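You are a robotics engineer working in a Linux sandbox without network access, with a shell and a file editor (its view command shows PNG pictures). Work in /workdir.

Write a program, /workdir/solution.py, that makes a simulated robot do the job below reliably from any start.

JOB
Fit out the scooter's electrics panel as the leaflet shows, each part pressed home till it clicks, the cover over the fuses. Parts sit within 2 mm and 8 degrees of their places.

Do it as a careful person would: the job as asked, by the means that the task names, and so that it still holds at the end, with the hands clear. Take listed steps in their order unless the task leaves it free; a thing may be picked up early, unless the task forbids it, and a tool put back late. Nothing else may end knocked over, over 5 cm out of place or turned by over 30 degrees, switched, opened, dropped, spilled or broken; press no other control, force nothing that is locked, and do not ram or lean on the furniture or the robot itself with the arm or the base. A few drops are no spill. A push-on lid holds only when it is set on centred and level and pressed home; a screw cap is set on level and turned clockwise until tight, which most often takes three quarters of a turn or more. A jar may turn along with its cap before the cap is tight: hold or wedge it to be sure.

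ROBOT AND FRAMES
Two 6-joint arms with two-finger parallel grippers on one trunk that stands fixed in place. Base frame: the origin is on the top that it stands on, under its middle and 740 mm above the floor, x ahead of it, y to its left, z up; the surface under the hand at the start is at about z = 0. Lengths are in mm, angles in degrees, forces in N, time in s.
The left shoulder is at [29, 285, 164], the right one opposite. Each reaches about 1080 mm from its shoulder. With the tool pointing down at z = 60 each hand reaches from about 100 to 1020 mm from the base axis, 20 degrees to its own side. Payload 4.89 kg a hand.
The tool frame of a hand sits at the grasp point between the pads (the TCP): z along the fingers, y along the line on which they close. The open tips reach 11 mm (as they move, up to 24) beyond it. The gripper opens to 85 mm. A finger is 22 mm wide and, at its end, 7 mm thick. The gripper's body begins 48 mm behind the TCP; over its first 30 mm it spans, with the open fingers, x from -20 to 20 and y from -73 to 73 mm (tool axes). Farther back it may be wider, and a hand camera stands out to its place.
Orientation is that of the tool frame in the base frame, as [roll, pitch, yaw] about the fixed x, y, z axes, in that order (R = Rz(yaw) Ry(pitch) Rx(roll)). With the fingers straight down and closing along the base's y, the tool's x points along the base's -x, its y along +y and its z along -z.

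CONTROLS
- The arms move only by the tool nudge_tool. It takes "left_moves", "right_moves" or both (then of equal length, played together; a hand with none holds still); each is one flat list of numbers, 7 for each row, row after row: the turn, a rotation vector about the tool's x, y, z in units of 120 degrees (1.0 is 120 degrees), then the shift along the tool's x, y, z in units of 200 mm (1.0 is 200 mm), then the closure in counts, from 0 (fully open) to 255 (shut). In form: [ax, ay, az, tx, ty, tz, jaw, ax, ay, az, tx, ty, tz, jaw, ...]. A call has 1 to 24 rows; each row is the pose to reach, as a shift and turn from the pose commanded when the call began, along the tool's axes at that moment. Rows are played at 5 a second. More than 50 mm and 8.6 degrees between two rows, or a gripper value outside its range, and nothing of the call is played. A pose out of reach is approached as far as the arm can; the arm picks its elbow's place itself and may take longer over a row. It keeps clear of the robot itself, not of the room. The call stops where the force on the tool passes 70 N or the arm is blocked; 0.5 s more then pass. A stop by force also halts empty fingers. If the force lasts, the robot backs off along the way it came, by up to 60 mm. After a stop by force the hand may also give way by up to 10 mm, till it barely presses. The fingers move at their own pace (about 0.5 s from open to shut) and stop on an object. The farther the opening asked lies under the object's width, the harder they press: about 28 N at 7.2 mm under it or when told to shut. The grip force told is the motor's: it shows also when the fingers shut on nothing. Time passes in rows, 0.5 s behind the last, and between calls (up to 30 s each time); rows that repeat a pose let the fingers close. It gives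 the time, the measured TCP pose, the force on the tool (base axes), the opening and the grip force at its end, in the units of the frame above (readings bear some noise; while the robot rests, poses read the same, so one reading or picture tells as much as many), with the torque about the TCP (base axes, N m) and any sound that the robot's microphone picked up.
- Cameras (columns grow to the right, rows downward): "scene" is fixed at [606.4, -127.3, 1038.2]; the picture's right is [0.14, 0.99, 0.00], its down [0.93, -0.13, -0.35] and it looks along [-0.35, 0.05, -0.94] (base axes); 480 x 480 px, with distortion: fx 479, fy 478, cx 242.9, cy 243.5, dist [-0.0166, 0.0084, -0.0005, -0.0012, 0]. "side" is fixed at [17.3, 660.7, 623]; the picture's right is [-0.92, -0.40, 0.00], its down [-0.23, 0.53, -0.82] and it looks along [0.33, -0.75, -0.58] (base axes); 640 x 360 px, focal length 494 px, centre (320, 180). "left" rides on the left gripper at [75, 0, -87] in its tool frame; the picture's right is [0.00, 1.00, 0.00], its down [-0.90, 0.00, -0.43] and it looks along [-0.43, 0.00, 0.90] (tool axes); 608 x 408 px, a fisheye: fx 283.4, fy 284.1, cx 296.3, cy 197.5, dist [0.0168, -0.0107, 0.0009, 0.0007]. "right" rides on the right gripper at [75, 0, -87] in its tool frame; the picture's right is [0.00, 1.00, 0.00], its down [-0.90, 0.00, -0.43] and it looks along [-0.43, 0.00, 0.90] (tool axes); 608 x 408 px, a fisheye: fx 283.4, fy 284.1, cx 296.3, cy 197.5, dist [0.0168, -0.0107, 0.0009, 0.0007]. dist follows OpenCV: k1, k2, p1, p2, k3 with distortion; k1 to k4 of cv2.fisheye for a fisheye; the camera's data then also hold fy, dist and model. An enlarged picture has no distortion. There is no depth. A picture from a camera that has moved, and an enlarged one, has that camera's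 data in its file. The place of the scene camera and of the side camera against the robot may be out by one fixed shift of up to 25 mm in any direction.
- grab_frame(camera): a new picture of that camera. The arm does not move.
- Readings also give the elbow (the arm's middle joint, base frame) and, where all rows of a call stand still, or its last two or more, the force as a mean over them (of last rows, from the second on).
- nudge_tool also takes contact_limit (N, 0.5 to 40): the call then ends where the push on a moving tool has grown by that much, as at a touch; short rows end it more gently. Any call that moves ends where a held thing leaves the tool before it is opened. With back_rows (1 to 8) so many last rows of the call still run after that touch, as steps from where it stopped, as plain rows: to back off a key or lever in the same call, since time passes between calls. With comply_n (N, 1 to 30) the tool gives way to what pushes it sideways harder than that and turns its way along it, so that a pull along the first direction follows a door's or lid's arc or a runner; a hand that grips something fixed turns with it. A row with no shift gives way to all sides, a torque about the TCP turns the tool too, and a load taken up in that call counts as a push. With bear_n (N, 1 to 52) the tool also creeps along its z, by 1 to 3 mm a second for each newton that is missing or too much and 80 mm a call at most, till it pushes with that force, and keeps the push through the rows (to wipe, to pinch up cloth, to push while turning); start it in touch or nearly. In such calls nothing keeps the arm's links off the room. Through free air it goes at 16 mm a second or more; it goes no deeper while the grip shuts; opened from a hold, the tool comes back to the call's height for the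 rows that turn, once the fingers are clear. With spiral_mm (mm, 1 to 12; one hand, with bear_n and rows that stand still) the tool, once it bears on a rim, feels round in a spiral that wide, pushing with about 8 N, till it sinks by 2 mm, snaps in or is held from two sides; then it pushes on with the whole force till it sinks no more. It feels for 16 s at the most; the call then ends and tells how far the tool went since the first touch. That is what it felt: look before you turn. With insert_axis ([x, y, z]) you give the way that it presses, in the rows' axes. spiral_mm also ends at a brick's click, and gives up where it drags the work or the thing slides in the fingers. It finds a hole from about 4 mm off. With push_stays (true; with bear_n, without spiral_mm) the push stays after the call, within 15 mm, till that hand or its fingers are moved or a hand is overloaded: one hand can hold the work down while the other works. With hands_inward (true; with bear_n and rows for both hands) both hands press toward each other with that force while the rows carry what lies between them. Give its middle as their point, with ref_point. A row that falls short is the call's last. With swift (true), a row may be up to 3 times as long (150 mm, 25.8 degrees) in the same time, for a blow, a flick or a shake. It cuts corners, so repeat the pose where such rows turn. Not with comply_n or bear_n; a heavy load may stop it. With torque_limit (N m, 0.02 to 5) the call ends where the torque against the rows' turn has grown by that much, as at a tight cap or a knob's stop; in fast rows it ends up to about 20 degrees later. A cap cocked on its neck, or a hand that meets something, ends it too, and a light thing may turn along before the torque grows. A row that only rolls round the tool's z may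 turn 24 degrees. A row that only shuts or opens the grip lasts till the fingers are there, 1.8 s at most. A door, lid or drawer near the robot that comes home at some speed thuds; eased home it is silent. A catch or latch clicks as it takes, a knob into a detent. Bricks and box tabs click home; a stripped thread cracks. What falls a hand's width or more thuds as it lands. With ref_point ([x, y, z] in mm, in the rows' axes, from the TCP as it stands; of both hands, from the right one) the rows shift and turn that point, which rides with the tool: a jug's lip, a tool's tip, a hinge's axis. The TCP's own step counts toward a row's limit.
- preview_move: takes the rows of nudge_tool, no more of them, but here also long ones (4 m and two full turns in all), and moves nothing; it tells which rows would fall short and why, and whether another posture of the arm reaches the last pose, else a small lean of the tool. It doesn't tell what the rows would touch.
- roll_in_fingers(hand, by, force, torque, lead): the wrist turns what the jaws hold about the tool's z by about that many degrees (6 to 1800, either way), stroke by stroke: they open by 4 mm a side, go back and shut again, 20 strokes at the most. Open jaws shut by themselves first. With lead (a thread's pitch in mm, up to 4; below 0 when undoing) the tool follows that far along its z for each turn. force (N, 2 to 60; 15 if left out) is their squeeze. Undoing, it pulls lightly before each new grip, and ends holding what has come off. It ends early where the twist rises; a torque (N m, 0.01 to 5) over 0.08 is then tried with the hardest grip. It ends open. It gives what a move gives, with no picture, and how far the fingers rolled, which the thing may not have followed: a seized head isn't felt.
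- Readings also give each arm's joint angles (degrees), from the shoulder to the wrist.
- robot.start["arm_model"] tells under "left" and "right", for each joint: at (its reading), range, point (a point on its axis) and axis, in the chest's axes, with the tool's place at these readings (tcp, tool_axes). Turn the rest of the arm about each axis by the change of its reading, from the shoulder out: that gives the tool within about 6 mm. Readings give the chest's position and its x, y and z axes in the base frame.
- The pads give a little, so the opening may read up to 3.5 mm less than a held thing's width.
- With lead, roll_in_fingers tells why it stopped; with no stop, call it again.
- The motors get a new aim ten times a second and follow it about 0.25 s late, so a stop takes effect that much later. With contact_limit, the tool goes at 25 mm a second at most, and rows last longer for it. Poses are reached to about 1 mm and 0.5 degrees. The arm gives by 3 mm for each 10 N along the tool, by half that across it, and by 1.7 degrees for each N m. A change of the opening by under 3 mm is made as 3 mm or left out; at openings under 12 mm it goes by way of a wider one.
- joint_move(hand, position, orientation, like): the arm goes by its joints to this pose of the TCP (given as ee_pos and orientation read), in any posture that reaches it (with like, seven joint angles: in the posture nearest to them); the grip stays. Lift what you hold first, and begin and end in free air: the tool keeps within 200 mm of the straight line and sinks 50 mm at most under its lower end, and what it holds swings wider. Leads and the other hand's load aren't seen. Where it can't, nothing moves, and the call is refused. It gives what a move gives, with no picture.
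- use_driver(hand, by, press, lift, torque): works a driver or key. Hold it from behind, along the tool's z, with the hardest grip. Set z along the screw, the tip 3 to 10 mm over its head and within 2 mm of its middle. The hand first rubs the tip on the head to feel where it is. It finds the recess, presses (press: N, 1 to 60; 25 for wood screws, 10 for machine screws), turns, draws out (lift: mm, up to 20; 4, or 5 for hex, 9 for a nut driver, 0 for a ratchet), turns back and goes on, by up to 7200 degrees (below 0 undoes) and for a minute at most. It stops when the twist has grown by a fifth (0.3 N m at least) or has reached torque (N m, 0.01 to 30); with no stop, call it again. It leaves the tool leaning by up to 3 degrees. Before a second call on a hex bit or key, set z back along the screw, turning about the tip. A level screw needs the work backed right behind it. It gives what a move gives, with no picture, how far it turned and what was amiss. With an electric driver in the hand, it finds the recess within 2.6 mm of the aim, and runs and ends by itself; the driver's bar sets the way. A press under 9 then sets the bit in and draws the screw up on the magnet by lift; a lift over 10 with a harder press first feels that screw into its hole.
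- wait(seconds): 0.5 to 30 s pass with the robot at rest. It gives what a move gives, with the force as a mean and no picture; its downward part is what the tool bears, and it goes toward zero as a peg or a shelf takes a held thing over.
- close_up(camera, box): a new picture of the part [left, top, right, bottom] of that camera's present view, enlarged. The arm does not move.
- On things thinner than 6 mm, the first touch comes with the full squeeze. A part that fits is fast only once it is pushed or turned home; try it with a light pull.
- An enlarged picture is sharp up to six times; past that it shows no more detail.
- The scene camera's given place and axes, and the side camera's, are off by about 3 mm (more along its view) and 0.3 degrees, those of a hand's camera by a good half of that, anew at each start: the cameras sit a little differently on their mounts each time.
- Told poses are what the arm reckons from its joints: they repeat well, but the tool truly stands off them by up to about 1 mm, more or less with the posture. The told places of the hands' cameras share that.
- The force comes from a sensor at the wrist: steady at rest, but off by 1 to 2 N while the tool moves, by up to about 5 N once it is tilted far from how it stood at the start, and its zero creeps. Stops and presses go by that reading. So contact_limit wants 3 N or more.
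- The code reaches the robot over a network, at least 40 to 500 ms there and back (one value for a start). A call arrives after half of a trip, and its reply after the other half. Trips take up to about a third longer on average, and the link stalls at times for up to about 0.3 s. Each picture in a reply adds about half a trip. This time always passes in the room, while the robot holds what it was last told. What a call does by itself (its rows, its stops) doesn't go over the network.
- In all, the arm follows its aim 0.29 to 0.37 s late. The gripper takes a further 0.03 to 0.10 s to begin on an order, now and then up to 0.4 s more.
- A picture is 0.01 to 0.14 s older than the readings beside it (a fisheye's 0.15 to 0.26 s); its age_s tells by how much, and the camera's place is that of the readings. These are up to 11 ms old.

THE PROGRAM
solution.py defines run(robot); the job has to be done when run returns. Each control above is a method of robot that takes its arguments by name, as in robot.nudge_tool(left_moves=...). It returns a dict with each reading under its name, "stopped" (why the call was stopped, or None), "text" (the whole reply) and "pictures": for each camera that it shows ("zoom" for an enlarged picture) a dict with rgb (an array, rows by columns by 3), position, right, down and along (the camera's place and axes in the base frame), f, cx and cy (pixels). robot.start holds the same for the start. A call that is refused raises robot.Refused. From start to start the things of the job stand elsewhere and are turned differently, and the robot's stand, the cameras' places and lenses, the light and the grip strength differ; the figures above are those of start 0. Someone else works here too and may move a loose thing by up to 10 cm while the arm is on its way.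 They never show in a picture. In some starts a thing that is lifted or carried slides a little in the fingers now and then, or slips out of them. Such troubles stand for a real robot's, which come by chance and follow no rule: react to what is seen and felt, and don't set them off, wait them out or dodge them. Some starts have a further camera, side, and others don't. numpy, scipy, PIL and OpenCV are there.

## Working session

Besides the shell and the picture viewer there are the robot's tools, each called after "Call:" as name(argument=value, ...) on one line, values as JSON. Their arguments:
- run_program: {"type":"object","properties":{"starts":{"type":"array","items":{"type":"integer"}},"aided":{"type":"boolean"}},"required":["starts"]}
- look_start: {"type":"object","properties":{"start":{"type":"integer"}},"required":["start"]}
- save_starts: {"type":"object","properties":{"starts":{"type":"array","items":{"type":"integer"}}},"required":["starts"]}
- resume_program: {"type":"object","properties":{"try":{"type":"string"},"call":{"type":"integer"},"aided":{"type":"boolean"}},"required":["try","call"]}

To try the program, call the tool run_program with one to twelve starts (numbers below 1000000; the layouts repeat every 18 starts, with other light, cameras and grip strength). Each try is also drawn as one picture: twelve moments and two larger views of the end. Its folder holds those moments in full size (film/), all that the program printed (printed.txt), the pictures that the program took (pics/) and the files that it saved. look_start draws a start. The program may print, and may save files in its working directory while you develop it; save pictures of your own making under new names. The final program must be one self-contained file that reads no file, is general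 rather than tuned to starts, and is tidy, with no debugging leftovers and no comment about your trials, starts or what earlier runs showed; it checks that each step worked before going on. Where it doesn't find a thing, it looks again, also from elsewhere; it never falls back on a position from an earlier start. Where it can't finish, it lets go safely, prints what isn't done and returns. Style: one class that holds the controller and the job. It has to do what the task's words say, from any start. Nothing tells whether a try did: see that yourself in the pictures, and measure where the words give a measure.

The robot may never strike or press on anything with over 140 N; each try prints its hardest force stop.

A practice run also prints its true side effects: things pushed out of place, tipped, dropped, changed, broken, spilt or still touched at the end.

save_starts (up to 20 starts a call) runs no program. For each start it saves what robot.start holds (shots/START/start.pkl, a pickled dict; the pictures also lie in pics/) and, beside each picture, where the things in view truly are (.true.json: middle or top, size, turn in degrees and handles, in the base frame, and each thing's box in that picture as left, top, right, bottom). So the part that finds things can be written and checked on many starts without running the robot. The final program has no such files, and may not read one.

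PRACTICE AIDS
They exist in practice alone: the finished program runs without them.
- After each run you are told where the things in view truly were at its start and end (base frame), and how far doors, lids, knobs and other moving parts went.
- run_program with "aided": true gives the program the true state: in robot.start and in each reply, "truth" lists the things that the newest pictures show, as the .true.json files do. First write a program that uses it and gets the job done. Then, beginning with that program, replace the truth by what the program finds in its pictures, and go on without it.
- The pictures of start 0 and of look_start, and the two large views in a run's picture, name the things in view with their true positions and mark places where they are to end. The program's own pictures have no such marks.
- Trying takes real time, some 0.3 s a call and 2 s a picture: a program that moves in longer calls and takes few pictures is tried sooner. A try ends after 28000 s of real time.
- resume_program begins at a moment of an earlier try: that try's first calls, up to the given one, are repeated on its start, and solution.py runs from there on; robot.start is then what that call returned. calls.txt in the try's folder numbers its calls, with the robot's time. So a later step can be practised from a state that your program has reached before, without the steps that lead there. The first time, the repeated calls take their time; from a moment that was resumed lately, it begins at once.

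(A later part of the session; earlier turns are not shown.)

```bash
cd /workdir && cat src/f_job.py
```

```text
class Setback(Exception):
    """A step has not worked."""


class Lost(Setback):
    """A part is nowhere to be seen."""


class PanelJob:
    """The controller and the job."""

    def __init__(self, robot):
        self.robot, self.now = robot, dict(robot.start)
        self.arms = {hand: arm_of(robot.start, hand) for hand in SIDE}
        self.lenses = {hand: view_of(robot.start["pictures"][hand]) for hand in SIDE}
        self.jaws = dict.fromkeys(SIDE, OPEN)
        self.mounts = {hand: np.zeros(3) for hand in SIDE}
        self.table_tones, self.eyes, self.leads, self.shunned, self.regripped, self.missed = {}, [], {}, [], [], []
        self.panel = self.block = self.edges = self.hold = None
        self.tall_things = [(shift(500, 0, 130), np.array([380.0, 900, 130]), 0.0)]
        self.loose, self.fitted = {}, {}

    # ------------------------------------------------------------ moving

    def call(self, control, **arguments):
        try:
            reply = getattr(self.robot, control)(**arguments)
        except self.robot.Refused as refusal:
            raise Setback(f"{control} was refused: {refusal}") from None
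        self.now.update(reply)
        return reply

    def tool(self, hand):
        rotation = Rotation.from_euler("xyz", self.now[hand + "_orientation"], degrees=True)
        return pose_of(rotation.as_matrix(), self.now[hand + "_ee_pos"])

    def joints(self, hand):
        return np.delete(np.array(self.now[hand + "_joint angles"], float), 2)

    def opening(self, hand):
        return float(np.clip(self.now[hand + "_opening"], 0, OPEN))

    def upward_force(self, hand):
        return self.now[hand + "_wrist_force"][2]

    def play(self, hand, poses, **options):
        """One call's rows. A part that has left the fingers meanwhile is given up as lost."""
        back, counts = inverse(self.tool(hand)), np.clip((85.7 - self.jaws[hand]) / 0.3387, 0, 255)
        rows = [(*rotation_vector(back @ pose) / 120, *(back @ pose)[:3, 3] / 200, counts) for pose in poses]
        reply = self.call("nudge_tool", **{hand + "_moves": np.ravel(rows).tolist()}, **options)
        if self.hold and self.hold.hand == hand and self.opening(hand) < 3:
            self.leads[self.hold.name], self.hold = self.tool(hand)[:3, 3] * [1, 1, 0], None
            raise Setback("it has left the fingers")
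        return reply

    def follow(self, hand, poses, **options):
        poses = [*poses, poses[-1]]
        while poses:
            here = self.tool(hand)
            rows = list(itertools.takewhile(lambda pose: apart(here, pose)[1] < 150, poses[:24]))
            stopped, poses = self.play(hand, rows, **options)["stopped"], poses[len(rows):]
            if np.greater(apart(self.tool(hand), rows[-1]), (2.5 if stopped else 12, 6)).any():
                self.play(hand, [self.tool(hand)] * 3)
                self.shunned.append((hand, rows[-1]))
                raise Setback(f"the {hand} arm did not get through")

    def glide(self, hand, goal, **options):
        """Moves the tool in a straight line."""
        here = self.tool(hand)
        count = int(np.max(np.divide(apart(here, goal), ROW))) + 1
        self.follow(hand, [between(here, goal, (k + 1) / count) for k in range(count)], **options)

    def settle(self, hand, goal, **options):
        """Moves the tool in a straight line and takes out what error remains."""
        self.glide(hand, goal, **options)
        for _ in range(2):
            if not self.now["stopped"] and np.greater(apart(self.tool(hand), goal), (0.35, 0.3)).any():
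                self.glide(hand, goal, **options)

    def rise(self, hand, height):
        self.glide(hand, shift(z=height) @ self.tool(hand))

    def set_jaws(self, hand, opening):
        self.jaws[hand] = opening
        self.play(hand, [self.tool(hand)] * 3)

    def travel(self, hand, goal):
        """Takes a hand to a pose on a clear way, with the other hand parked."""
        other = OTHER[hand]
        if apart(self.tool(other), PARK[other])[0] > 20:
            self.follow(other, self.route(other, PARK[other]))
        if np.greater(apart(self.tool(hand), goal), (2, 1)).any():
            self.follow(hand, self.route(hand, goal))

    # ------------------------------------------------------------ keeping clear

    def whereabouts(self):
        return {**{name: found.pose for name, found in self.loose.items()},
                **{name: self.panel @ seat for name, seat in self.fitted.items()}}

    def flat_things(self, without=None, margin=1.5, sockets=SOCKETS):
        """Obstacles for the panel, the fuse block and the parts."""
        if self.panel is None:
            return []
        things = widened(placed(self.panel, PANEL_BULK), margin) + widened(placed(self.panel, sockets), min(margin, 0))
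        if self.block is not None:
            things += widened(placed(self.block, BLOCK), margin)
        for name, pose in self.whereabouts().items():
            if name != without:
                hull = placed(pose, hull_of(PARTS[name]))
                things += widened(hull, margin) if name in self.fitted else grown(hull, max(margin, 0))
        return things

    def room(self, without=None, travelling=False):
        """For each hand, what it has to keep clear of; the table comes first."""
        things = TABLE + self.flat_things(without) + grown(self.tall_things, 8) + grown(POST, 4)
        if travelling:
            things += grown(TABLE, 28)
        if self.edges:
            ahead, left, right = np.add(self.edges, 500)
            things += [(pose, np.full(3, 500.0), 0.0)
                       for pose in (shift(ahead, 0, 400), shift(400, left, 400), shift(400, -right, 400))]
        room = {}
        for hand, arm in self.arms.items():
            joints = self.joints(hand) if travelling else arm_joints(arm, PARK[hand])
            room[OTHER[hand]] = stacked(things + grown(trunk_obstacles(arm, joints) + limb_obstacles(arm, joints), 20))
        return room

    def gaps(self, hand, joints, tool, fingers, room):
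        """The gaps to each obstacle from the fingers, and from the hand and the arm."""
        arm, hand_body = self.arms[hand], hand_balls(tool, 2 * fingers[-3].centre[1])
        own = stacked(grown(trunk_obstacles(arm, joints), 25))
        wide = [ball_gaps(np.vstack([hand_body, arm_balls(arm, joints)]), room[hand]).min(axis=1),
                ball_gaps(hand_body, own).min(axis=1), box_gaps(tool, fingers, own)]
        return box_gaps(tool, fingers, room[hand]), np.concatenate(wide)

    def crowding(self, hand, tool, fingers, room):
        """The cost of a tool pose; endless where it is out of reach or meets something."""
        joints = arm_joints(self.arms[hand], tool, spare=7.0)
        if joints is None:
            return np.inf
        fine, wide = self.gaps(hand, joints, tool, fingers, room)
        if min(fine.min(), wide.min()) < 0:
            return np.inf
        return (np.maximum(1 - fine[1:] / 4, 0) ** 2).sum() + 1.5 * max(1 - wide.min() / 15, 0) ** 2

    def route(self, hand, goal):
        """The tool poses on a short way to a goal that keeps the hand and what it holds clear.

        A part is carried over the bare table as far as may be, where it is best to pick up again.
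        """
        arm, start, fingers = self.arms[hand], self.tool(hand), finger_solids(max(self.opening(hand), self.jaws[hand]))
        hold = self.hold if self.hold and self.hold.hand == hand else None
        room, first, last = self.room(travelling=True), self.joints(hand), arm_joints(arm, goal, spare=1.0)
        bypass = [shift(*apply(self.panel, place) - (tool @ hold.pose)[:3, 3]) @ tool
                  for place in BYPASS for tool in (start, between(start, goal, 0.5), goal)] if hold else []

        def margins(joints, tool):
            carried = [box_gaps(tool @ hold.pose, hull_of(PARTS[hold.name]), room[hand])] if hold else []
            return np.concatenate([*self.gaps(hand, joints, tool, fingers, room), *carried])

        for strays, spare in ((0, 14), (120, 14), (121, 6), (250, 2)) * (last is not None):
            least = np.minimum(np.minimum(margins(first, start), margins(last, goal)) - 1.5, spare)
            stops = np.array([first, last] + [joints for joints in stopovers(arm, first, last, bypass, strays)
                                              if (margins(joints, arm_frames(arm, joints)[3]) >= least).all()])

            def passable(a, b):
                steps = joint_path(arm, stops[a], stops[b])
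                return all((margins(*step) >= least).all() for step in steps[::-3] + steps)

            weights = 1.0
            if hold:
                places = np.array([(arm_frames(arm, joints)[3] @ hold.pose)[:3, 3] for joints in stops])
                weights += 4 * share_over(places, placed(self.panel, PANEL_BULK) + placed(self.block, BLOCK[:1]), 25)
            way = shortest_way(stops, weights, passable)
            if way is not None:
                legs = [joint_path(arm, a, b) for a, b in itertools.pairwise(way)]
                return [tool for leg in legs for _, tool in leg + leg[-1:]][:-2] + [goal]
        self.shunned.append((hand, goal))
        raise Setback("there is no clear way")

    # ------------------------------------------------------------ planning grips

    def dislike(self, hand, tool):
        """The cost that a pose has from the failures at it or above it."""
        return SHUNNED_COST * sum(side == hand and np.linalg.norm(pose[:2, 3] - tool[:2, 3]) < 25
                                  and apart(pose, tool)[1] < 12 for side, pose in self.shunned)

    def access(self, hand, tool, width, room):
        """The cost of bringing the fingers straight down to a pose and away, and how much wider they may open."""
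        if not from_above(tool, width):
            return np.inf, 0
        best = np.inf, 0
        for slack, extra in ((13, 0.0), (7, 0.6), (4.5, 1.5)):
            cost = extra + 0.7 * (np.degrees(np.arccos(min(1.0, -tool[2, 2]))) / 60) ** 2
            for height, weight in ((0, 1.0), (20, 0.3), (HOVER + 5, 0.3)):
                if cost < best[0]:
                    cost += weight * self.crowding(hand, shift(z=height) @ tool, finger_sweep(width, slack), room)
            best = min(best, (cost, slack))
        return best[0] + self.dislike(hand, tool), best[1]

    def pick_option(self, name, hand, grasp, pose, room):
        """What it costs to take a part that lies at `pose` in one way; it should be in view of the hand's camera."""
        tool = levelled(PARTS[name], pose) @ grasp.pose
        cost, slack = self.access(hand, tool, grasp.width, room)
        if cost < np.inf:
            eye, middle = apply(shift(z=HOVER) @ tool, CAMERA), middle_of(PARTS[name], pose)
            sight = np.column_stack([np.linspace(middle, eye, 30), np.zeros(30)])
            cost += 3.0 * (ball_gaps(sight, room[hand]).min() < -1) + overreach(hand, middle)
        return Record(hand=hand, grasp=grasp, tool=tool, held=inverse(tool) @ pose, slack=slack, cost=cost + grasp.cost)

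    def pick_options(self, name, pose, room):
        options = [self.pick_option(name, hand, grasp, pose, room) for hand in SIDE for grasp in grasps_of(name)]
        return sorted((option for option in options if option.cost < np.inf), key=lambda option: option.cost)

    def seat_option(self, name, hand, held, width, room):
        """The best way to seat a part that has the pose `held` in the tool's frame."""
        options = [(self.access(hand, shift(z=0.6) @ self.panel @ seat @ inverse(held), width, room), seat)
                   for seat in seats_of(PARTS[name])]
        (cost, slack), seat = min(options, key=lambda option: option[0])
        # A fuse that is held by its flat faces swings aside under a slanting push.
        return Record(pose=seat, slack=slack, cost=cost + 3 * (width < 10 and abs(held[2, 2]) < 0.8))

    def free_spots(self, name, near, room):
        """Some open places on the table, not far from a point."""
        points = np.array([(x, y, 25, 0) for x in range(200, 600, 25) for y in range(-450, 451, 25)], float)
        space = np.min([ball_gaps(points, stack)[1:].min(axis=0) for stack in room.values()], axis=0)
        space -= np.linalg.norm(PARTS[name].solids[0].half[:2])
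        merit = np.minimum(space, 70) - 0.08 * np.linalg.norm(points[:, :2] - near[:2], axis=1)
        merit[space < 22], spots = -np.inf, []
        while len(spots) < 7 and merit.max() > -np.inf:
            spots.append(points[merit.argmax(), :2])
            merit[np.linalg.norm(points[:, :2] - spots[-1], axis=1) < 70] = -np.inf
        return spots

    def good_rests(self, name, near, room):
        """(cost, pose) of places on the table; the best are those from which a part can go straight to its seat."""
        seatable = [(self.seat_option(name, hand, inverse(grasp.pose), grasp.width, room).cost, hand, grasp)
                    for hand in SIDE for grasp in grasps_of(name) if grasp.pose[2, 2] < -0.45 and grasp.cost < 1.15]
        seatable.sort(key=lambda option: option[0] + option[2].cost)
        spots, rests = self.free_spots(name, near, room), []
        for stance in stances(PARTS[name]):
            usable = [(cost, hand, grasp) for cost, hand, grasp in seatable
                      if cost < np.inf and from_above(stance.pose @ grasp.pose, grasp.width)][:6]
            for spot, yaw in itertools.product(spots, range(0, 360, 30)):
                pose = shift(*spot) @ turn("z", yaw) @ stance.pose
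                cost = min([DEAD_END_COST] + [cost + self.pick_option(name, hand, grasp, pose, room).cost
                                              for cost, hand, grasp in usable])
                rests.append((cost + max(0, stance.tallness - 1) ** 1.5 + np.linalg.norm(spot - near[:2]) / 400, pose))
        return sorted(rests, key=lambda rest: rest[0])

    def rest_option(self, name, hand, held, width, rests, room):
        """The best way to lay a held part down for a new grip."""
        part, best = PARTS[name], Record(cost=np.inf)
        level = turn("z", -bearing(held[int(abs(held[1, 2]) < 0.7)]) * part.solids[0].round)
        for (outlook, rest), way in itertools.product(rests, ways_of(part)):
            if outlook < best.cost:
                cost, slack = self.access(hand, shift(z=0.5) @ rest @ way @ level @ inverse(held), width, room)
                if cost + outlook < best.cost:
                    best = Record(pose=rest @ way @ level, slack=slack, cost=cost + outlook)
        return best

    def plan_pick(self, name):
        """The best way to take a part: one that seats it at once, or else one that lays it down better."""
        pose, room = self.loose[name].pose, self.room(name)
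        options, best, least = self.pick_options(name, pose, room), None, np.inf
        for option in options:
            if option.cost < least:
                cost = option.cost + self.seat_option(name, option.hand, option.held, option.grasp.width, room).cost
                if cost < least:
                    best, least, option.direct = option, cost, True
        regrip = REGRIP_COST * (1 + self.regripped.count(name))
        if options and least > options[0].cost + regrip + 2:
            rests = self.good_rests(name, pose[:3, 3], room)
            for option in options[:30]:
                if rests and option.cost + rests[0][0] + regrip < least:
                    rest = self.rest_option(name, option.hand, option.held, option.grasp.width, rests, room)
                    if option.cost + rest.cost + regrip < least:
                        best, least, option.direct = option, option.cost + rest.cost + regrip, False
        if best:
            best.total = least
        return best

    def drag_ways(self, name, room):
        """(cost, shift) of the ways along which a part may be drawn to where it has more room."""
        part, pose, things = PARTS[name], levelled(PARTS[name], self.loose[name].pose), room["left"]
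        bottom, ways = bounds(part.solids, pose)[0][2], []
        tops = things.poses[:, 2, 3] + (np.abs(things.poses[:, 2, :3]) * things.half).sum(axis=1) + things.radius
        walls, needs = tops > bottom + 2.5, np.clip(12 + 0.6 * (tops - bottom), 15, 70)

        def gaps(way):
            return np.min([box_gaps(shift(*way) @ pose, hull_of(part), stack) for stack in room.values()], axis=0)

        least = np.minimum(gaps([0, 0, 0]), 2) - 1
        for angle in range(0, 360, 15):
            fall = 0.0
            for length in (5, 10, 16, 24, 34, 46, 60, 75, 90):
                way = length * turn("z", angle)[:3, 0]
                left = gaps(way)
                if (left < least)[walls].any() or fall > 3 and length > 60:
                    break
                beyond = middle_of(part, pose) + way * (1 + 6 / length)
                plumb = np.array([[*beyond[:2], z, 0] for z in np.arange(bottom, -2, -1)])
                fall = max(fall, np.argmax(ball_gaps(plumb, things)[~walls].min(axis=0) < 0))
                ways.append((6 * (np.maximum(1 - left / needs, 0)[walls] ** 2).sum() + length / 60 + fall / 7, way))
        return sorted((option for option in ways if np.linalg.norm(option[1]) > 8), key=lambda option: option[0])

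    def plan_drag(self, name):
        """A hand, a pose with its shut finger tips on top of a part, and a way along which to draw it into the open."""
        pose, room, fingers, plans = self.loose[name].pose, self.room(name), finger_sweep(0, 0), []

        def cost_at(hand, tool, way=(0, 0, 0)):
            return self.crowding(hand, shift(*way) @ tool, fingers, room)

        touches = ((cost + cost_at(hand, tool) + self.dislike(hand, tool), hand, tool)
                   for cost, tool in fingertip_poses(PARTS[name], pose) for hand in SIDE)
        touches = (touch for touch in touches if touch[0] < np.inf and cost_at(*touch[1:], (0, 0, HOVER)) < np.inf)
        touches = sorted(itertools.islice(touches, 150), key=lambda touch: touch[0])
        for merit, way in self.drag_ways(name, room)[:40]:
            steps = [share * way for share in (1, 0.5, 0.25, 0.75)] + [way + [0, 0, HOVER]]
            touch = next((touch for touch in touches if all(cost_at(*touch[1:], step) < np.inf for step in steps)), None)
            if touch and len(plans) < 8:
                outlook = min([DEAD_END_COST] + [pick.cost for pick in self.pick_options(name, shift(*way) @ pose, room)])
                plans.append((merit + touch[0] + outlook / 2, *touch[1:], way))
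        return min(plans, key=lambda plan: plan[0])[1:] if plans else None
```

```bash
cd /workdir && cat src/g_look.py
```

```text
    # ------------------------------------------------------------ looking

    def view(self, hand, picture):
        view, tool = view_of(picture), self.tool(hand)
        view.pose[:3, 3] -= tool[:3, :3] @ self.mounts[hand]
        view.blinds = hand_blinds(tool, self.opening(hand))
        return view

    def look(self, hand):
        return self.view(hand, self.call("grab_frame", camera=hand)["pictures"][hand])

    def zoom(self, hand, point, radius):
        lens = self.lenses[hand]
        lens.pose = self.tool(hand) @ MOUNT
        size, half = np.array(lens.rgb.shape[1::-1]), min(max(51.0, radius * scale_at(lens, point)), 200.0)
        middle = np.clip(project(lens, point), half, size - half)
        frame = [*map(float, middle - half), *map(float, middle + half)]
        return self.view(hand, self.call("close_up", camera=hand, box=frame)["pictures"]["zoom"])

    def calibrate(self, hand):
        """Finds from the open pads how far the hand's camera sits off its told place."""
        tool, pads = self.tool(hand), [pad_lines(self.opening(hand))]
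        view = self.zoom(hand, tool[:3, 3], 62)
        view.blinds, starts = [], itertools.product((-2.5, 0, 2.5), (-1, 1), (-2.5, 0, 2.5))
        best = max((fit([view], pads, tool @ shift(*start), [3, 3, 3, 0, 0, 0], tool, reach=2) for start in starts),
                   key=lambda found: found.score)
        if best.score > 0.6:
            self.mounts[hand] += (inverse(tool) @ best.pose)[:3, 3]

    def bulk(self, hand):
        """What stands between a hand's camera and the table, besides its own fingers."""
        things = POST + limb_obstacles(self.arms[OTHER[hand]], self.joints(OTHER[hand]))
        return things + [piece for side, arm in self.arms.items() for piece in trunk_obstacles(arm, self.joints(side))]

    def table_chart(self, hand, view, **extent):
        """A chart of what a view shows of the table, as far as its bounds are known."""
        chart = chart_of(view, grown(self.bulk(hand), 2), **extent)
        chart.seen &= chart.steep
        chart.table = self.table_tones[hand] if hand in self.table_tones else table_tone(chart)
        if self.edges:
            x, y, (ahead, left, right) = chart.points[..., 0], chart.points[..., 1], np.subtract(self.edges, 10)
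            chart.seen &= (x > 20) & (x < ahead) & (y < left) & (-y < right) & ~shadow(chart, self.tall_things, 6)
        return chart

    def survey(self):
        """Finds the panel, the leaflet, the fuse block and the table's edges, and then the parts."""
        for hand in SIDE:
            self.rise(hand, max(350 - self.tool(hand)[2, 3], 0))
        views, charts = [], []
        for aside in (0, -70, 70):
            for hand, station in STATIONS:
                self.travel(hand, shift(aside) @ station)
                if not self.mounts[hand].any():
                    self.calibrate(hand)
                views.append(self.look(hand))
                charts.append(self.table_chart(hand, views[-1]))
                self.table_tones[hand] = charts[-1].table
            guesses = faces(charts, "grey", shift(z=PANEL_TOP), 2 * PANEL[0].half[:2],
                            pose_grid(range(200, 560, 15), range(-300, 301, 15), range(-90, 90, 12)))
            panel = fixture(views, PANEL, itertools.islice(guesses, 2), (0, 180))
            if panel.score > 0.4:
                break
        else:
            raise Setback("the panel is not to be seen")
        self.panel = panel.pose
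        for chart in charts:
            chart.seen &= ~shadow(chart, placed(self.panel, PANEL_BULK), 2)
        leaflet = next(faces(charts, "white", SHEET_LEAN @ shift(z=100) @ turn("y", 90), (200, 420),
                             pose_grid(range(380, 760, 12), range(-360, 361, 15), range(-30, 31, 10))))
        sheet = fixture(views, [SHEET], [leaflet @ SHEET_LEAN])
        self.tall_things = leaflet_obstacles(sheet.pose @ inverse(SHEET_LEAN) if sheet.score > 0.4 else leaflet)
        for chart in charts:
            chart.seen &= ~shadow(chart, self.tall_things, 6)
        self.edges = table_edges(charts)
        guesses = faces(charts, "brown", shift(z=5), 2 * BLOCK[0].half[:2],
                        pose_grid(range(140, 600, 12), range(-500, 501, 20), range(-90, 90, 15)))
        blocks = [fixture(views, BLOCK, [guess]) for guess in itertools.islice(guesses, 4)]
        self.block = blocks[np.argmax([block.score - 0.03 * rank for rank, block in enumerate(blocks)])].pose
        for hand, station in reversed(STATIONS):
            if len(self.loose) < len(PARTS):
                self.travel(hand, station)
                self.scan(hand, self.look(hand))

    def examine(self, hand, point, radius, without):
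        """An enlarged view of a place and its chart; the known things, but for one part, are marked in both."""
        view = self.zoom(hand, point, radius)
        chart = chart_of(view, self.tall_things, footprint(view.pose[:3, 3], point), (radius + 50,) * 2, 1.0)
        others = [thing for thing in self.flat_things(without) + self.bulk(hand)
                  if np.linalg.norm(thing[0][:2, 3] - point[:2]) < radius + 100 + np.linalg.norm(thing[1]) + thing[2]]
        chart.table = view.table = self.table_tones[hand]
        chart.known = shadow(chart, others, 2)
        view.blinds += grown(others, -3) + self.tall_things
        return view, chart

    def scan(self, hand, view):
        """Looks for parts on the table where none is known to lie, and forgets those that have gone."""
        chart = self.table_chart(hand, view)
        self.eyes.append(chart.eye)
        for name, found in list(self.loose.items()):
            place = shadow(chart, placed(found.pose, PARTS[name].solids[:1]))
            if place.any() and colour_mask(chart, "table")[place].mean() > 0.9:
                self.leads[name] = self.loose.pop(name).pose[:3, 3]
        for name, part in PARTS.items():
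            names = [other for other in family_of(name) if other not in self.fitted]
            if names[:1] == [name]:
                colour = part.solids[0].colour
                mask, sizes = colour_mask(chart, colour), (6, 90) if colour in HUES else (10, 200)
                for _ in range(2 * len(names) + 1):
                    for point, radius in blobs(chart, mask & ~shadow(chart, self.flat_things(), 3), *sizes)[:1]:
                        if not self.identify(hand, names, point, radius):
                            mask &= np.linalg.norm(chart.points - point, axis=2) > radius + 2

    def identify(self, hand, names, point, radius):
        """Notes the part, out of some, that lies at a patch of the table. Tells whether there is one."""
        view, chart = self.examine(hand, point, min(radius, 75) + 22, None)
        sightings = {name: recognise(view, chart, PARTS[name], point,
                                     np.clip(radius + 6 - np.sort(PARTS[name].solids[0].half)[1], 9, 36)) for name in names}
        name = max(sightings, key=lambda name: sightings[name].score)
        found = sightings[name]
        if found.score < 0.5 or found.share < 0.6:
            if found.score > 0.3 and name not in self.loose:
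                self.leads.setdefault(name, point)
            return False
        if name in self.loose and self.loose[name].score > found.score:
            return False
        found.pose = squared(view, PARTS[name], found.pose)
        found.sure = found.score > 0.8 and PARTS[name].kind == "fuse"
        self.loose[name] = found
        return True

    def decoys(self, name):
        """The label on the panel that has a part's colour."""
        return placed(self.panel, [label for label in LABELS if label.colour == PARTS[name].solids[0].colour])

    def suspects(self, hand, view, name):
        """Points where a part may lie that is not found on the bare table: on or against the other things."""
        body, eye = PARTS[name].solids[0], view.pose[:3, 3]
        chart, things = self.table_chart(hand, view, middle=eye, half=(260, 260), cell=1.0), self.flat_things()
        mask, sizes = colour_mask(chart, body.colour, VIVID) & ~shadow(chart, self.decoys(name), 2), (3, 25)
        if body.colour not in HUES:
            on_top = [thing for thing in things if thing[0][2, 3] > PANEL_TOP]
            top = chart.seen & shadow(chart, widened(placed(self.panel, [PANEL_FACE]), -4)) & ~shadow(chart, on_top, 3)
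            light = chart.tones[..., 0] - np.median(chart.tones[top, 0] if top.any() else 0)
            mask, sizes = mask & ~shadow(chart, things, 4) | top & (np.abs(light) > 0.28), (8, 130)
        for point, _ in blobs(chart, mask, *sizes):
            ray = np.linspace(footprint(eye, point, 100), point, 101)
            gaps = ball_gaps(np.pad(ray, ((0, 0), (0, 1))), stacked(TABLE + things)).min(axis=0)
            yield ray[np.argmax(gaps < body.half.min())]

    def locate(self, name, point):
        """Looks from above and from two sides for a part that lies on other things or leans on them."""
        part, views = PARTS[name], []
        sights, slants = STRAIGHT_DOWN, np.array([(turn("z", yaw) @ turn("y", 150))[:3, 2] for yaw in range(0, 360, 30)])
        for _ in range(3):
            if lookout := self.viewpoint(point, 190, sights, name):
                self.go_and_look(*lookout)
                views.append(self.examine(lookout[0], point, np.linalg.norm(part.solids[0].half) + 33, name)[0])
                slants = slants[slants[:, :2] @ unit(point - views[-1].pose[:3, 3])[:2] < 0.06]
            sights = slants
        if len(views) > 1:
            found = pinpoint(views, part, point, self.decoys(name), stacked(TABLE + self.flat_things(name, -1.5, RIMS)))
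            if found.score > 0.45:
                found.sure, self.loose[name] = True, found

    def viewpoint(self, point, distance, sights=STRAIGHT_DOWN, name=None):
        """A hand and a pose with a clear view of a point along one of `sights`, best from where none has looked yet."""
        room, options, low_things = self.room(), [], self.flat_things(name, -1.5)
        for hand, yaw, tilt in itertools.product(SIDE, range(0, 360, 30), (-35, -10, 5, 20, 35)):
            sight = apply(turn("z", yaw) @ turn("y", tilt) @ DOWN, unit([-0.15, 0, 1]))
            eye = point - distance * sight
            tool = camera_pose(eye, yaw, tilt)
            cost = self.crowding(hand, tool, finger_sweep(OPEN, 0), room) + self.dislike(hand, tool)
            if cost < np.inf and not hidden(point[None], eye, self.tall_things + POST + self.trunks(hand, tool))[0]:
                cost += (np.abs(arm_joints(self.arms[hand], tool) - self.joints(hand)).max() / 200
                         + 4 * np.linalg.norm(sights - sight, axis=1).min() + overreach(hand, point))
                cost += 3 * hidden(point + offsets_within(7, 7), eye, low_things).mean() * bool(name)
                options.append((cost + sum(np.linalg.norm(eye - old) < 30 for old in self.eyes), hand, tool))
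        return min(options, key=lambda option: option[0])[1:] if options else None

    def trunks(self, hand, tool):
        """The bases and upper arms of both sides while one hand is at a pose."""
        return [piece for side, arm in self.arms.items()
                for piece in trunk_obstacles(arm, arm_joints(arm, tool if side == hand else PARK[side]))]

    def lookouts(self, name):
        """Yields the places from which to look for a part, the likeliest first."""
        over_things = [apply(self.panel, [0, 65, 10]), apply(self.panel, [0, -65, 10]), apply(self.block, [0, 0, 10])]
        for place in [*over_things, *STATIONS, *itertools.product((180, 480), (0, -280, 280, -480, 480), [10])]:
            if name in self.leads:
                yield self.viewpoint(np.array([*self.leads.pop(name)[:2], 10.0]), 290)
            yield self.viewpoint(np.array(place, float), 310) if len(place) == 3 else place

    def go_and_look(self, hand, pose):
        self.jaws[hand] = OPEN
        self.travel(hand, pose)
        if self.opening(hand) < OPEN - 5:
            self.set_jaws(hand, OPEN)

    def find(self, name):
        tried = []
        for hand, pose in filter(None, self.lookouts(name)):
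            with contextlib.suppress(Setback):
                self.go_and_look(hand, pose)
                view = self.look(hand)
                self.scan(hand, view)
                for point in list(itertools.islice(self.suspects(hand, view, name), 3)):
                    if name not in self.loose and all(np.linalg.norm(point[:2] - old[:2]) > 15 for old in tried):
                        tried.append(point)
                        self.locate(name, point)
            if name in self.loose:
                return
        raise Lost("it is not to be seen")

    def inspect(self, name):
        """Makes sure from close by which way round a part lies: from straight above, or at a slant for the cover."""
        part, pose = PARTS[name], self.loose[name].pose
        middle, sights = middle_of(part, pose), STRAIGHT_DOWN
        if part.kind == "cover":
            sights = np.array([(turn("z", bearing(pose[:3, 1])) @ turn("x", tilt))[:3, 2] for tilt in (153, 207)])
        if lookout := self.viewpoint(middle, 200, sights, name):
            self.go_and_look(*lookout)
            self.eyes.append(apply(lookout[1], CAMERA))
            del self.loose[name]
            rivals = [other for other in family_of(name) if other not in self.fitted]
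            self.identify(lookout[0], rivals, middle, part.solids[0].half.max() + 10)
            if name not in self.loose:
                self.leads[name] = middle
                raise Setback("it is not where it was")
        self.loose[name].sure = True
        if self.missed.count(name) > 1 or self.loose[name].score < 0.55:
            self.locate(name, middle)

    def track(self, hand, name):
        """Measures, from just above it, where a part lies now."""
        part, known = PARTS[name], self.loose[name].pose
        middle, plain = middle_of(part, known), lies_plainly(part, known)
        view, chart = self.examine(hand, middle, np.linalg.norm(part.solids[0].half) + 22, name)
        poses = [about(middle, turn("z", yaw)) @ known for yaw in (0, -4, 4)]
        guesses = [known, *sweep([view], part.solids, poses, 7 if plain else 3, 0.8)]
        if plain:
            found = max((rested(view, chart, part, pose) for pose in guesses), key=lambda found: found.score + found.edges)
            there = max(found.score, found.edges) > 0.5
        else:
            found = max((fit([view], part.solids, pose, [1.5, 1.5, 0, 0, 0, 3], reach=1.5) for pose in guesses),
                        key=lambda found: found.score)
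            found.pose, there = found.pose if found.share > 0.4 else known, found.score > 0.35 or found.share < 0.4
        if not there:
            self.missed.append(name)
            self.shunned.append((hand, self.tool(hand)))
            self.leads[name] = self.loose.pop(name).pose[:3, 3]
            raise Setback("it is not where it was")
        found.pose, found.sure = squared(view, part, found.pose), True
        self.loose[name] = found

    def measure_hold(self):
        """Finds how the held part sits in the fingers, where it may have slid or swung. Tells whether it could."""
        hold, tool = self.hold, self.tool(self.hold.hand)
        part, pose = PARTS[hold.name], tool @ hold.pose
        body, middle, across = part.solids[0], middle_of(part, pose), tool[:3, 1]
        view = self.zoom(hold.hand, middle, np.linalg.norm(body.half) + 16)
        aside = unit(np.cross(across, middle - view.pose[:3, 3]))
        axes = pose_of(np.array([aside, across, np.cross(aside, across)]).T)
        if part.kind == "fuse":
            # A fuse is too small to show how far off it is or how it has swung.
            starts, spread = [shift(*slide * aside) @ pose for slide in (0, -3, 3)], [2, 1, 0.25, 0.3, 0.5, 0.3]
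        else:
            starts = [shift(*apply(axes, [slide, 0, depth])) @ about(middle, spin(pitch * across)) @ pose
                      for slide in (0, -4, 4, -8, 8) for depth in (0, 3) for pitch in (0, -10, 10)]
            starts += lookalikes(part, squared(view, part, pose))
            spread = [2, 1, 3, 0.3, 1.5, 0.3]

        def merit(found):
            moved = np.linalg.norm(middle_of(part, found.pose) - middle)
            swung = np.degrees(np.linalg.norm(np.cross(found.pose[:3, 2], pose[:3, 2])))
            turned = swung if body.round else apart(found.pose, pose)[1]
            return found.score - min(0.1, 0.025 * max(moved - 1.5, 0)) - 0.01 * turned

        found = max((fit([view], part.solids, start, spread, axes) for start in starts), key=merit)
        if found.score > 0.45:
            hold.pose = inverse(tool) @ squared(view, part, found.pose)
        return found.score > 0.45

    def measure_panel(self):
        """The panel's pose as the holding hand sees it, which is truest for the arm's posture of the moment."""
        part, pose = PARTS[self.hold.name], self.tool(self.hold.hand) @ self.hold.pose
        view = self.zoom(self.hold.hand, middle_of(part, pose) - [0, 0, 15], 75)
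        blinds = placed(pose, part.solids) + [thing for name, seat in self.fitted.items()
                                              for thing in placed(self.panel @ seat, hull_of(PARTS[name]))]
        found = max((fit([view], PANEL, shift(x, y) @ self.panel, [3, 3, 0.7, 0, 0, 0.6], blinds=blinds)
                     for x, y in ((0, 0), (-2, -2), (-2, 2), (2, -2), (2, 2))), key=lambda found: found.score)
        return found.pose if found.score > 0.3 else self.panel

    def seen_in_seat(self, hand, name):
        """Tells whether a part that has been let go shows in its seat."""
        part, pose = PARTS[name], self.panel @ self.fitted[name]
        view, _ = self.examine(hand, middle_of(part, pose), np.linalg.norm(part.solids[0].half) + 16, name)
        found = fit([view], hull_of(part)[:1] if part.kind == "fuse" else part.solids, pose, [2, 2, 1, 0, 0, 2])
        return found.share < 0.3 or found.score > 0.2
```

```bash
cd /workdir && cat src/h_work.py src/e_grasp.py
```

```text
    # ------------------------------------------------------------ handling

    def approach(self, name):
        """Brings open fingers over a part. Gives the way to take it, or None where there is none."""
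        for _ in range(4):
            plan = self.plan_pick(name)
            if plan is None:
                return None
            self.jaws[plan.hand] = plan.grasp.width + plan.slack
            self.travel(plan.hand, shift(z=HOVER) @ plan.tool)
            self.track(plan.hand, name)
            fresh = self.pick_option(name, plan.hand, plan.grasp, self.loose[name].pose, self.room(name))
            if fresh.cost < plan.cost + 3 and np.less(apart(fresh.tool, plan.tool), 15).all():
                fresh.direct = plan.direct
                return fresh
        raise Setback("it lies otherwise than it seemed")

    def pick(self, name, plan):
        hand, width = plan.hand, plan.grasp.width
        self.jaws[hand] = width + plan.slack
        self.glide(hand, shift(z=HOVER - 5) @ plan.tool)
        self.loose[name].sure = False
        self.glide(hand, shift(z=5) @ plan.tool, contact_limit=7)
        self.settle(hand, plan.tool, contact_limit=7)
        self.set_jaws(hand, 0)
        self.leads[name] = self.loose.pop(name).pose[:3, 3]
        if not -4 < self.opening(hand) - width < 2:
            self.shunned.append((hand, plan.tool))
            self.set_jaws(hand, width + plan.slack)
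            raise Setback("the fingers did not shut on it")
        missed = (inverse(self.tool(hand)) @ plan.tool)[:3, 3] * [1, 0, 1]
        self.hold = Record(name=name, hand=hand, pose=shift(*missed) @ plan.held, width=width, direct=plan.direct,
                           plan=plan)
        self.rise(hand, HOVER)
        self.measure_hold()

    def touch(self, hand, tool):
        """Sets the shut finger tips down on something that they are to meet at a pose."""
        self.jaws[hand] = 0
        self.travel(hand, shift(z=HOVER) @ tool)
        self.shunned.append((hand, tool))
        self.settle(hand, shift(z=9) @ tool, contact_limit=7)
        self.play(hand, [shift(z=height) @ tool for height in range(7, -6, -1)], contact_limit=4)

    def drag(self, name):
        """Draws a part that the fingers cannot get round into the open."""
        plan = self.plan_drag(name)
        if plan is None:
            del self.loose[name]
            raise Lost("the fingers cannot get at it")
        hand, tool, way = plan
        self.touch(hand, tool)
        self.leads[name] = self.loose.pop(name).pose[:3, 3] + way
        here = shift(z=-2.8) @ self.tool(hand)
        self.play(hand, [here] * 2)
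        self.play(hand, [shift(*share * way) @ here for share in np.linspace(0, 1, 12)], contact_limit=18)
        self.rise(hand, HOVER)

    def seat_under(self, name):
        """The seat in which a part stands though it is not known to be fitted, or None."""
        for seat in seats_of(PARTS[name]):
            off = inverse(self.panel @ seat) @ self.loose[name].pose
            turned = apart(off, np.eye(4))[1] if not PARTS[name].solids[0].round else 0
            if np.hypot(*off[:2, 3]) < 3.5 and off[2, 3] < 6.5 and off[2, 2] > 0.97 and turned < 15:
                return seat
        return None

    def push_home(self, name, seat):
        """Presses a part that stands in its seat home with the shut finger tips. Tells whether it is home then."""
        room, fingers = self.room(name), finger_sweep(0, 0)
        options = [(cost + self.dislike(hand, tool) + self.crowding(hand, tool, fingers, room)
                    + self.crowding(hand, shift(z=HOVER) @ tool, fingers, room), hand, tool)
                   for cost, tool in fingertip_poses(PARTS[name], self.panel @ seat) if cost < 1.1 for hand in SIDE]
        cost, hand, goal = min(options, key=lambda option: option[0])
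        if cost > SHUNNED_COST:
            return False
        self.touch(hand, shift(z=2) @ goal)
        home = self.press(hand, goal) or abs(self.tool(hand)[2, 3] - goal[2, 3]) < 2
        self.rise(hand, HOVER)
        return home

    def let_go(self, slack):
        hand, self.hold = self.hold.hand, None
        self.set_jaws(hand, self.opening(hand) + slack)
        self.rise(hand, HOVER)

    def lay_down(self):
        """Lays the held part where the next grip can seat it, or else where it was."""
        hold, room, part = self.hold, self.room(), PARTS[self.hold.name]
        rests = self.good_rests(hold.name, self.tool(hold.hand)[:3, 3], room)
        rest = self.rest_option(hold.name, hold.hand, hold.pose, hold.width, rests, room)
        if rest.cost == np.inf:
            rest = Record(pose=hold.plan.tool @ hold.plan.held, slack=hold.plan.slack)
        self.travel(hold.hand, shift(z=HOVER) @ rest.pose @ inverse(hold.pose))
        sure = self.measure_hold() and part.kind == "fuse" and abs(rest.pose[2, 2]) < 0.5
        goal = rest.pose @ inverse(hold.pose)
        self.glide(hold.hand, shift(z=28) @ goal)
        self.play(hold.hand, [shift(z=z) @ goal for z in (23, 18, 13, 8, 5, *np.arange(3, -16, -1.2))], contact_limit=5)
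        self.loose[hold.name] = Record(pose=rest.pose, score=0.5, sure=sure)
        self.regripped.append(hold.name)
        self.shunned.append((hold.hand, goal))
        self.let_go(rest.slack)

    def press(self, hand, goal):
        """Pushes down to a pose and past it till something clicks, and eases off again. Tells whether it clicked."""
        free, force = np.array(self.now[hand + "_wrist_force"]), np.zeros(3)
        for step in (max(self.tool(hand)[2, 3] - goal[2, 3] - 5, 2), 4.5, *[3] * 6):
            here, way = self.tool(hand), np.array([*np.clip(0.2 * force[:2], -1, 1), -step])
            reply = self.play(hand, [shift(*share * way) @ here for share in (0.34, 0.67, 1, 1)])
            force, off = self.now[hand + "_wrist_force"] - free, self.tool(hand)[:3, 3] - goal[:3, 3]
            clicked = "snap" in reply["text"] or "click" in reply["text"]
            if (clicked or reply["stopped"] or off[2] < -3 or np.hypot(*off[:2]) > 4
                    or force[2] > np.interp(off[2], (3.5, 6.5), (36, 13))):
                break
        self.play(hand, [shift(*0.15 * force[:2], max(force[2] - 2, 0) / 3.5) @ self.tool(hand)] * 2)
        return clicked

    def insert(self, seat):
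        """Plugs the held part in; where it does not go in, tries beside that place."""
        hold, hand, part = self.hold, self.hold.hand, PARTS[self.hold.name]
        goal = self.panel @ seat.pose @ inverse(hold.pose)
        self.travel(hand, shift(z=SEAT_HOVER) @ goal)
        hold.direct = False
        for along, across, twist in TRIES:
            if twist and not part.solids[0].round:
                continue
            doubtful = not self.measure_hold() and any((along, across, twist))
            slid = np.linalg.norm(middle_of(part, hold.pose) - middle_of(part, hold.plan.held))
            if doubtful or slid > 13 or abs(self.opening(hand) - hold.width) > 4:
                raise Setback("it has shifted in the fingers")
            panel, stride = self.measure_panel(), 0.75 if part.kind == "fuse" else 1.0
            aside = apply(turn("z", bearing(self.tool(hand)[:3, 1])), [across, along, 0]) * stride
            goal = shift(*aside) @ panel @ seat.pose @ turn("z", twist) @ inverse(hold.pose)
            self.settle(hand, shift(z=SOCKET_DEPTH + 4) @ goal, contact_limit=7)
            if self.press(hand, goal):
                self.fitted[hold.name] = seat.pose
                self.panel = shift(*(panel @ seat.pose - self.panel @ seat.pose)[:2, 3] / 3) @ self.panel
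                self.let_go(seat.slack)
                if not self.seen_in_seat(hand, hold.name):
                    self.leads[hold.name] = (self.panel @ self.fitted.pop(hold.name))[:3, 3]
                    raise Setback("it has not stayed in its seat")
                return
            self.rise(hand, 10)
            self.glide(hand, shift(z=SEAT_HOVER) @ goal)
        self.shunned.append((hand, goal))
        raise Setback("it does not click home")

    def recover(self):
        """Lifts a hand that has got stuck low down."""
        for hand in SIDE:
            if self.tool(hand)[2, 3] < 75:
                with contextlib.suppress(Setback):
                    self.rise(hand, 35)

    # ------------------------------------------------------------ the job

    def advance(self, name):
        """Takes the next step with a part."""
        hold = self.hold
        if hold:
            seat = self.seat_option(hold.name, hold.hand, hold.pose, hold.width, self.room())
            if hold.name == name and hold.direct and seat.cost < np.inf:
                self.insert(seat)
            else:
                self.lay_down()
        elif name not in self.loose:
            self.find(name)
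        elif not self.loose[name].sure:
            self.inspect(name)
        elif (seat := self.seat_under(name)) is not None and self.push_home(name, seat):
            del self.loose[name]
            self.fitted[name] = seat
        elif plan := self.approach(name):
            self.pick(name, plan)
        else:
            self.drag(name)

    def fit_part(self, name):
        standstills = 0
        for _ in range(45):
            began = self.now["t"]
            try:
                self.advance(name)
            except Setback as setback:
                print(f"{name}: {setback}")
                self.recover()
                standstills += self.now["t"] == began
                if isinstance(setback, Lost) or standstills > 4:
                    return
            if name in self.fitted:
                return

    def stand_down(self):
        """Puts away what is still held and takes both hands clear."""
        for _ in range(4):
            try:
                if self.hold:
                    self.lay_down()
                for hand in SIDE:
                    self.travel(hand, PARK[hand])
                return
            except Setback:
                self.recover()

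    def run(self):
        try:
            self.survey()
        except Setback as setback:
            print(f"Nothing is done: {setback}.")
            return
        for name in [*PARTS] * 2:
            fuses_missing = any(part.kind == "fuse" and other not in self.fitted for other, part in PARTS.items())
            if name not in self.fitted and not (PARTS[name].kind == "cover" and fuses_missing):
                self.fit_part(name)
        self.stand_down()
        for name in PARTS:
            if name not in self.fitted:
                print(f"Not done: the {name} is not fitted.")


def run(robot):
    PanelJob(robot).run()


# ---------------------------------------------------------------- ways to grip, to look and to move

ROW = (44.0, 7.4)
HOVER, SEAT_HOVER = 45.0, 32.0
REGRIP_COST, DEAD_END_COST, SHUNNED_COST = 2.0, 15.0, 6.0
# Where a part is offered to its socket, one try after the other: along the pads, across them, and a turn for cans.
TRIES = [(0, 0, 0), (0, 0, 4), (0, 0, -4), (1.4, 0, 0), (-1.4, 0, 0), (0, 1.2, 0), (0, -1.2, 0), (0, 0, 8), (0, 0, -8),
         (2.8, 0, 0), (-2.8, 0, 0), (1.4, 1.2, 0), (-1.4, -1.2, 0), (1.4, -1.2, 0), (-1.4, 1.2, 0), (4.2, 0, 0),
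         (-4.2, 0, 0)]
# Places round the panel by which a part may be carried.
BYPASS = [(x, y, z) for x in (-135, 135) for y in (-215, -90, 0, 50, 100, 215) for z in (62, 95)]
STRAIGHT_DOWN = np.array([[0.0, 0, -1]])
OTHER = {"left": "right", "right": "left"}
PARK = {hand: shift(310, side * 300, 470) @ DOWN for hand, side in SIDE.items()}


@functools.cache
def grasps_of(name):
    """The ways to grip a part: the tool's pose in the part's frame, the width between the pads, and a cost."""
    part = PARTS[name]
    body, (bottom, top) = part.solids[0], bounds(part.solids)
    low, thin = body.centre - body.half, part.kind == "fuse"
    corners, inset = np.array(list(itertools.product(*zip(low, top)))), 0.7 if thin else 2.0
    pad = np.float32([(-11, 0), (11, 0), (11, -PAD_LENGTH), (-11, -PAD_LENGTH)])
    grasps = []
    for closing, angle in itertools.product(range(2 if thin else 3), range(0, 360, 15)):
        width, y = (top - bottom)[closing], np.eye(3)[closing]
        z = apply(spin(y * angle), np.eye(3)[closing - 1])
        x = np.cross(y, z)
        # The tips go past the middle, but stop short of the faces on which the part may rest.
        tip, overhang = (low + top) / 2 + 12 * z, PAD_WIDTH / 2 * np.abs(x)
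        tip = np.where(z < -0.45, np.maximum(tip, low + inset + overhang - [0, 0, 0.2 * thin]), tip)
        tip = np.where(z > 0.45, np.minimum(tip, top - inset - overhang), tip)
        tip[closing] = (bottom + top)[closing] / 2
        if thin:
            offsets = [(np.array([0, 0, up]) - back * z, abs(up) / 16 + back / 3)
                       for up in (0, 4, -4, 8, -8) for back in (0, 1.2, 3.5)]
        else:
            offsets = [(side * max(8.0, 0.7 * body.half @ np.abs(x)) * x, 1.2 * abs(side)) for side in (0, 1, -1)]
        for offset, extra in offsets + [(-9 * z, 0)]:
            tips = pose_of(np.array([x, y, z]).T, tip + offset)
            face = cv2.convexHull(np.float32(apply(inverse(tips), corners)[:, ::2]))
            area = cv2.intersectConvexConvex(face, pad)[0]
            if width < 62 and area > (11.5 if thin else 130) and face[..., 1].min() > -46:
                cost = 1.2 * max(0, 1 - area / (40 if thin else 400)) + extra + 0.8 * (closing == 2)
                grasps += [Record(pose=tips @ turn("z", flip) @ shift(z=-tip_reach(width)), width=width, cost=cost)
                           for flip in (0, 180)]
    return sorted(grasps, key=lambda grasp: grasp.cost)


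def from_above(tool, width):
    """Tells whether the hand comes from above, with pads that stay over the table when they shut on `width`."""
    tips = itertools.product((-PAD_WIDTH / 2, PAD_WIDTH / 2), (-width / 2, width / 2), [tip_reach(width)])
    return tool[2, 2] < -0.45 and apply(tool, list(tips))[:, 2].min() > 0.2


def overreach(hand, point):
    """The cost of working on the other hand's side."""
    return (max(0, -SIDE[hand] * point[1]) / 150) ** 2


def ways_of(part):
    """The turns that leave a part's shape as it is."""
    return [turn("z", 360 * k / part.ways) for k in range(part.ways)]


def seats_of(part):
    return [shift(*part.seat, PANEL_TOP) @ way for way in ways_of(part)]


def camera_pose(eye, yaw, tilt):
    """The tool's pose that puts its camera at `eye`."""
    return shift(*eye) @ turn("z", yaw) @ turn("y", tilt) @ DOWN @ shift(*-CAMERA)


STATIONS = [(hand, camera_pose((360, side * y, 420), -90 * side, tilt))
            for hand, side in SIDE.items() for y, tilt in ((340, 26), (130, 10))]


def joint_path(arm, start, end):
    """(joints, tool pose) at steps that are short enough for one row each."""
    count = 1
    while True:
        steps = [(joints, arm_frames(arm, joints)[3]) for joints in np.linspace(start, end, count + 1)]
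        worst = max(np.max(np.divide(apart(a[1], b[1]), ROW)) for a, b in zip(steps, steps[1:]))
        if worst <= 1:
            return steps[1:]
        count = max(count + 1, int(count * worst))


def posture_holds(arm, joints):
    """Tells whether the arm, sent to the tool pose of these joint angles, takes these very angles."""
    taken = arm_joints(arm, arm_frames(arm, joints)[3], spare=1.0)
    return taken is not None and np.abs(taken - joints).max() < 0.1 and abs(joints[4] - 90) < 78


def stopovers(arm, first, last, poses, strays):
    """Joint angles at which a way may bend: at `poses`, back from and above its ends, and at `strays` chance places."""
    poses = poses + [shift(z=up) @ arm_frames(arm, end)[3] @ shift(z=-back)
                     for end in (first, last) for back in (0, 90) for up in (0, 40, 80, 140, 220, 320) if back or up]
    stops = [joints for joints in (arm_joints(arm, pose) for pose in poses) if joints is not None]
    chance = np.random.default_rng(strays)
    for share in np.clip(chance.uniform(-0.3, 1.3, strays), 0, 1):
        stops.append(first + share * (last - first) + chance.normal(0, 25, 6) * chance.uniform(0.2, 1))
    return [joints for joints in stops if posture_holds(arm, joints)]


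def shortest_way(stops, weights, passable, patience=400):
    """The shortest chain of stops from the first to the second, or None. Only the legs that it needs are tried."""
    lengths = (np.linalg.norm((stops[:, None] - stops) * [1, 1, 1, 0.6, 0.6, 0.4], axis=2) + 8) * weights
    passable = functools.cache(passable)
    for _ in range(patience):
        before, chain = dijkstra(lengths, indices=1, return_predecessors=True)[1], [0]
        while chain[-1] != 1:
            if before[chain[-1]] < 0:
                return None
            chain.append(before[chain[-1]])
        barred = next((leg for leg in itertools.pairwise(chain) if not passable(*leg)), None)
        if barred is None:
            return stops[chain]
        lengths[barred] = lengths[barred[::-1]] = np.inf
    return None


def share_over(points, things, margin):
    """For each two points, how much of the line between them runs over the things or within `margin` of them."""
    lines = np.linspace(points[:, None], points[None], 12) * [1, 1, 0] + [0, 0, 10]
    gaps = ball_gaps(np.pad(lines.reshape(-1, 3), ((0, 0), (0, 1))), stacked(things))
    return (gaps.min(axis=0) < margin).reshape(lines.shape[:3]).mean(axis=0)


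def fingertip_poses(part, pose):
    """(cost, pose) of the ways to set the shut finger tips on top of a part, the best first."""
    points = apply(levelled(part, pose), lattice(hull_of(part)[0], 1.5))
    crown, found = points[points[:, 2] > points[:, 2].max() - 1], []
    middle = np.array([*crown.mean(axis=0)[:2], crown[:, 2].max()])
    for yaw, tilt, offset in itertools.product(range(0, 360, 15), (0, -25, 25, -50, 50), offsets_within(15, 5)):
        face = shift(*middle) @ turn("z", yaw) @ shift(*offset)
        under = (np.abs(apply(inverse(face), crown)[:, :2]) < [2 if tilt else PAD_WIDTH / 2 - 1, PAD_THICKNESS - 1])
        if under.all(axis=1).sum() >= min(3, len(crown)):
            tool = face @ turn("y", tilt) @ DOWN @ shift(np.sign(tilt) * PAD_WIDTH / 2, 0, -tip_reach(0))
            found.append((abs(tilt) / 25 + np.linalg.norm(offset) / (4 if tilt else 8), tool))
    return sorted(found, key=lambda option: option[0])
```

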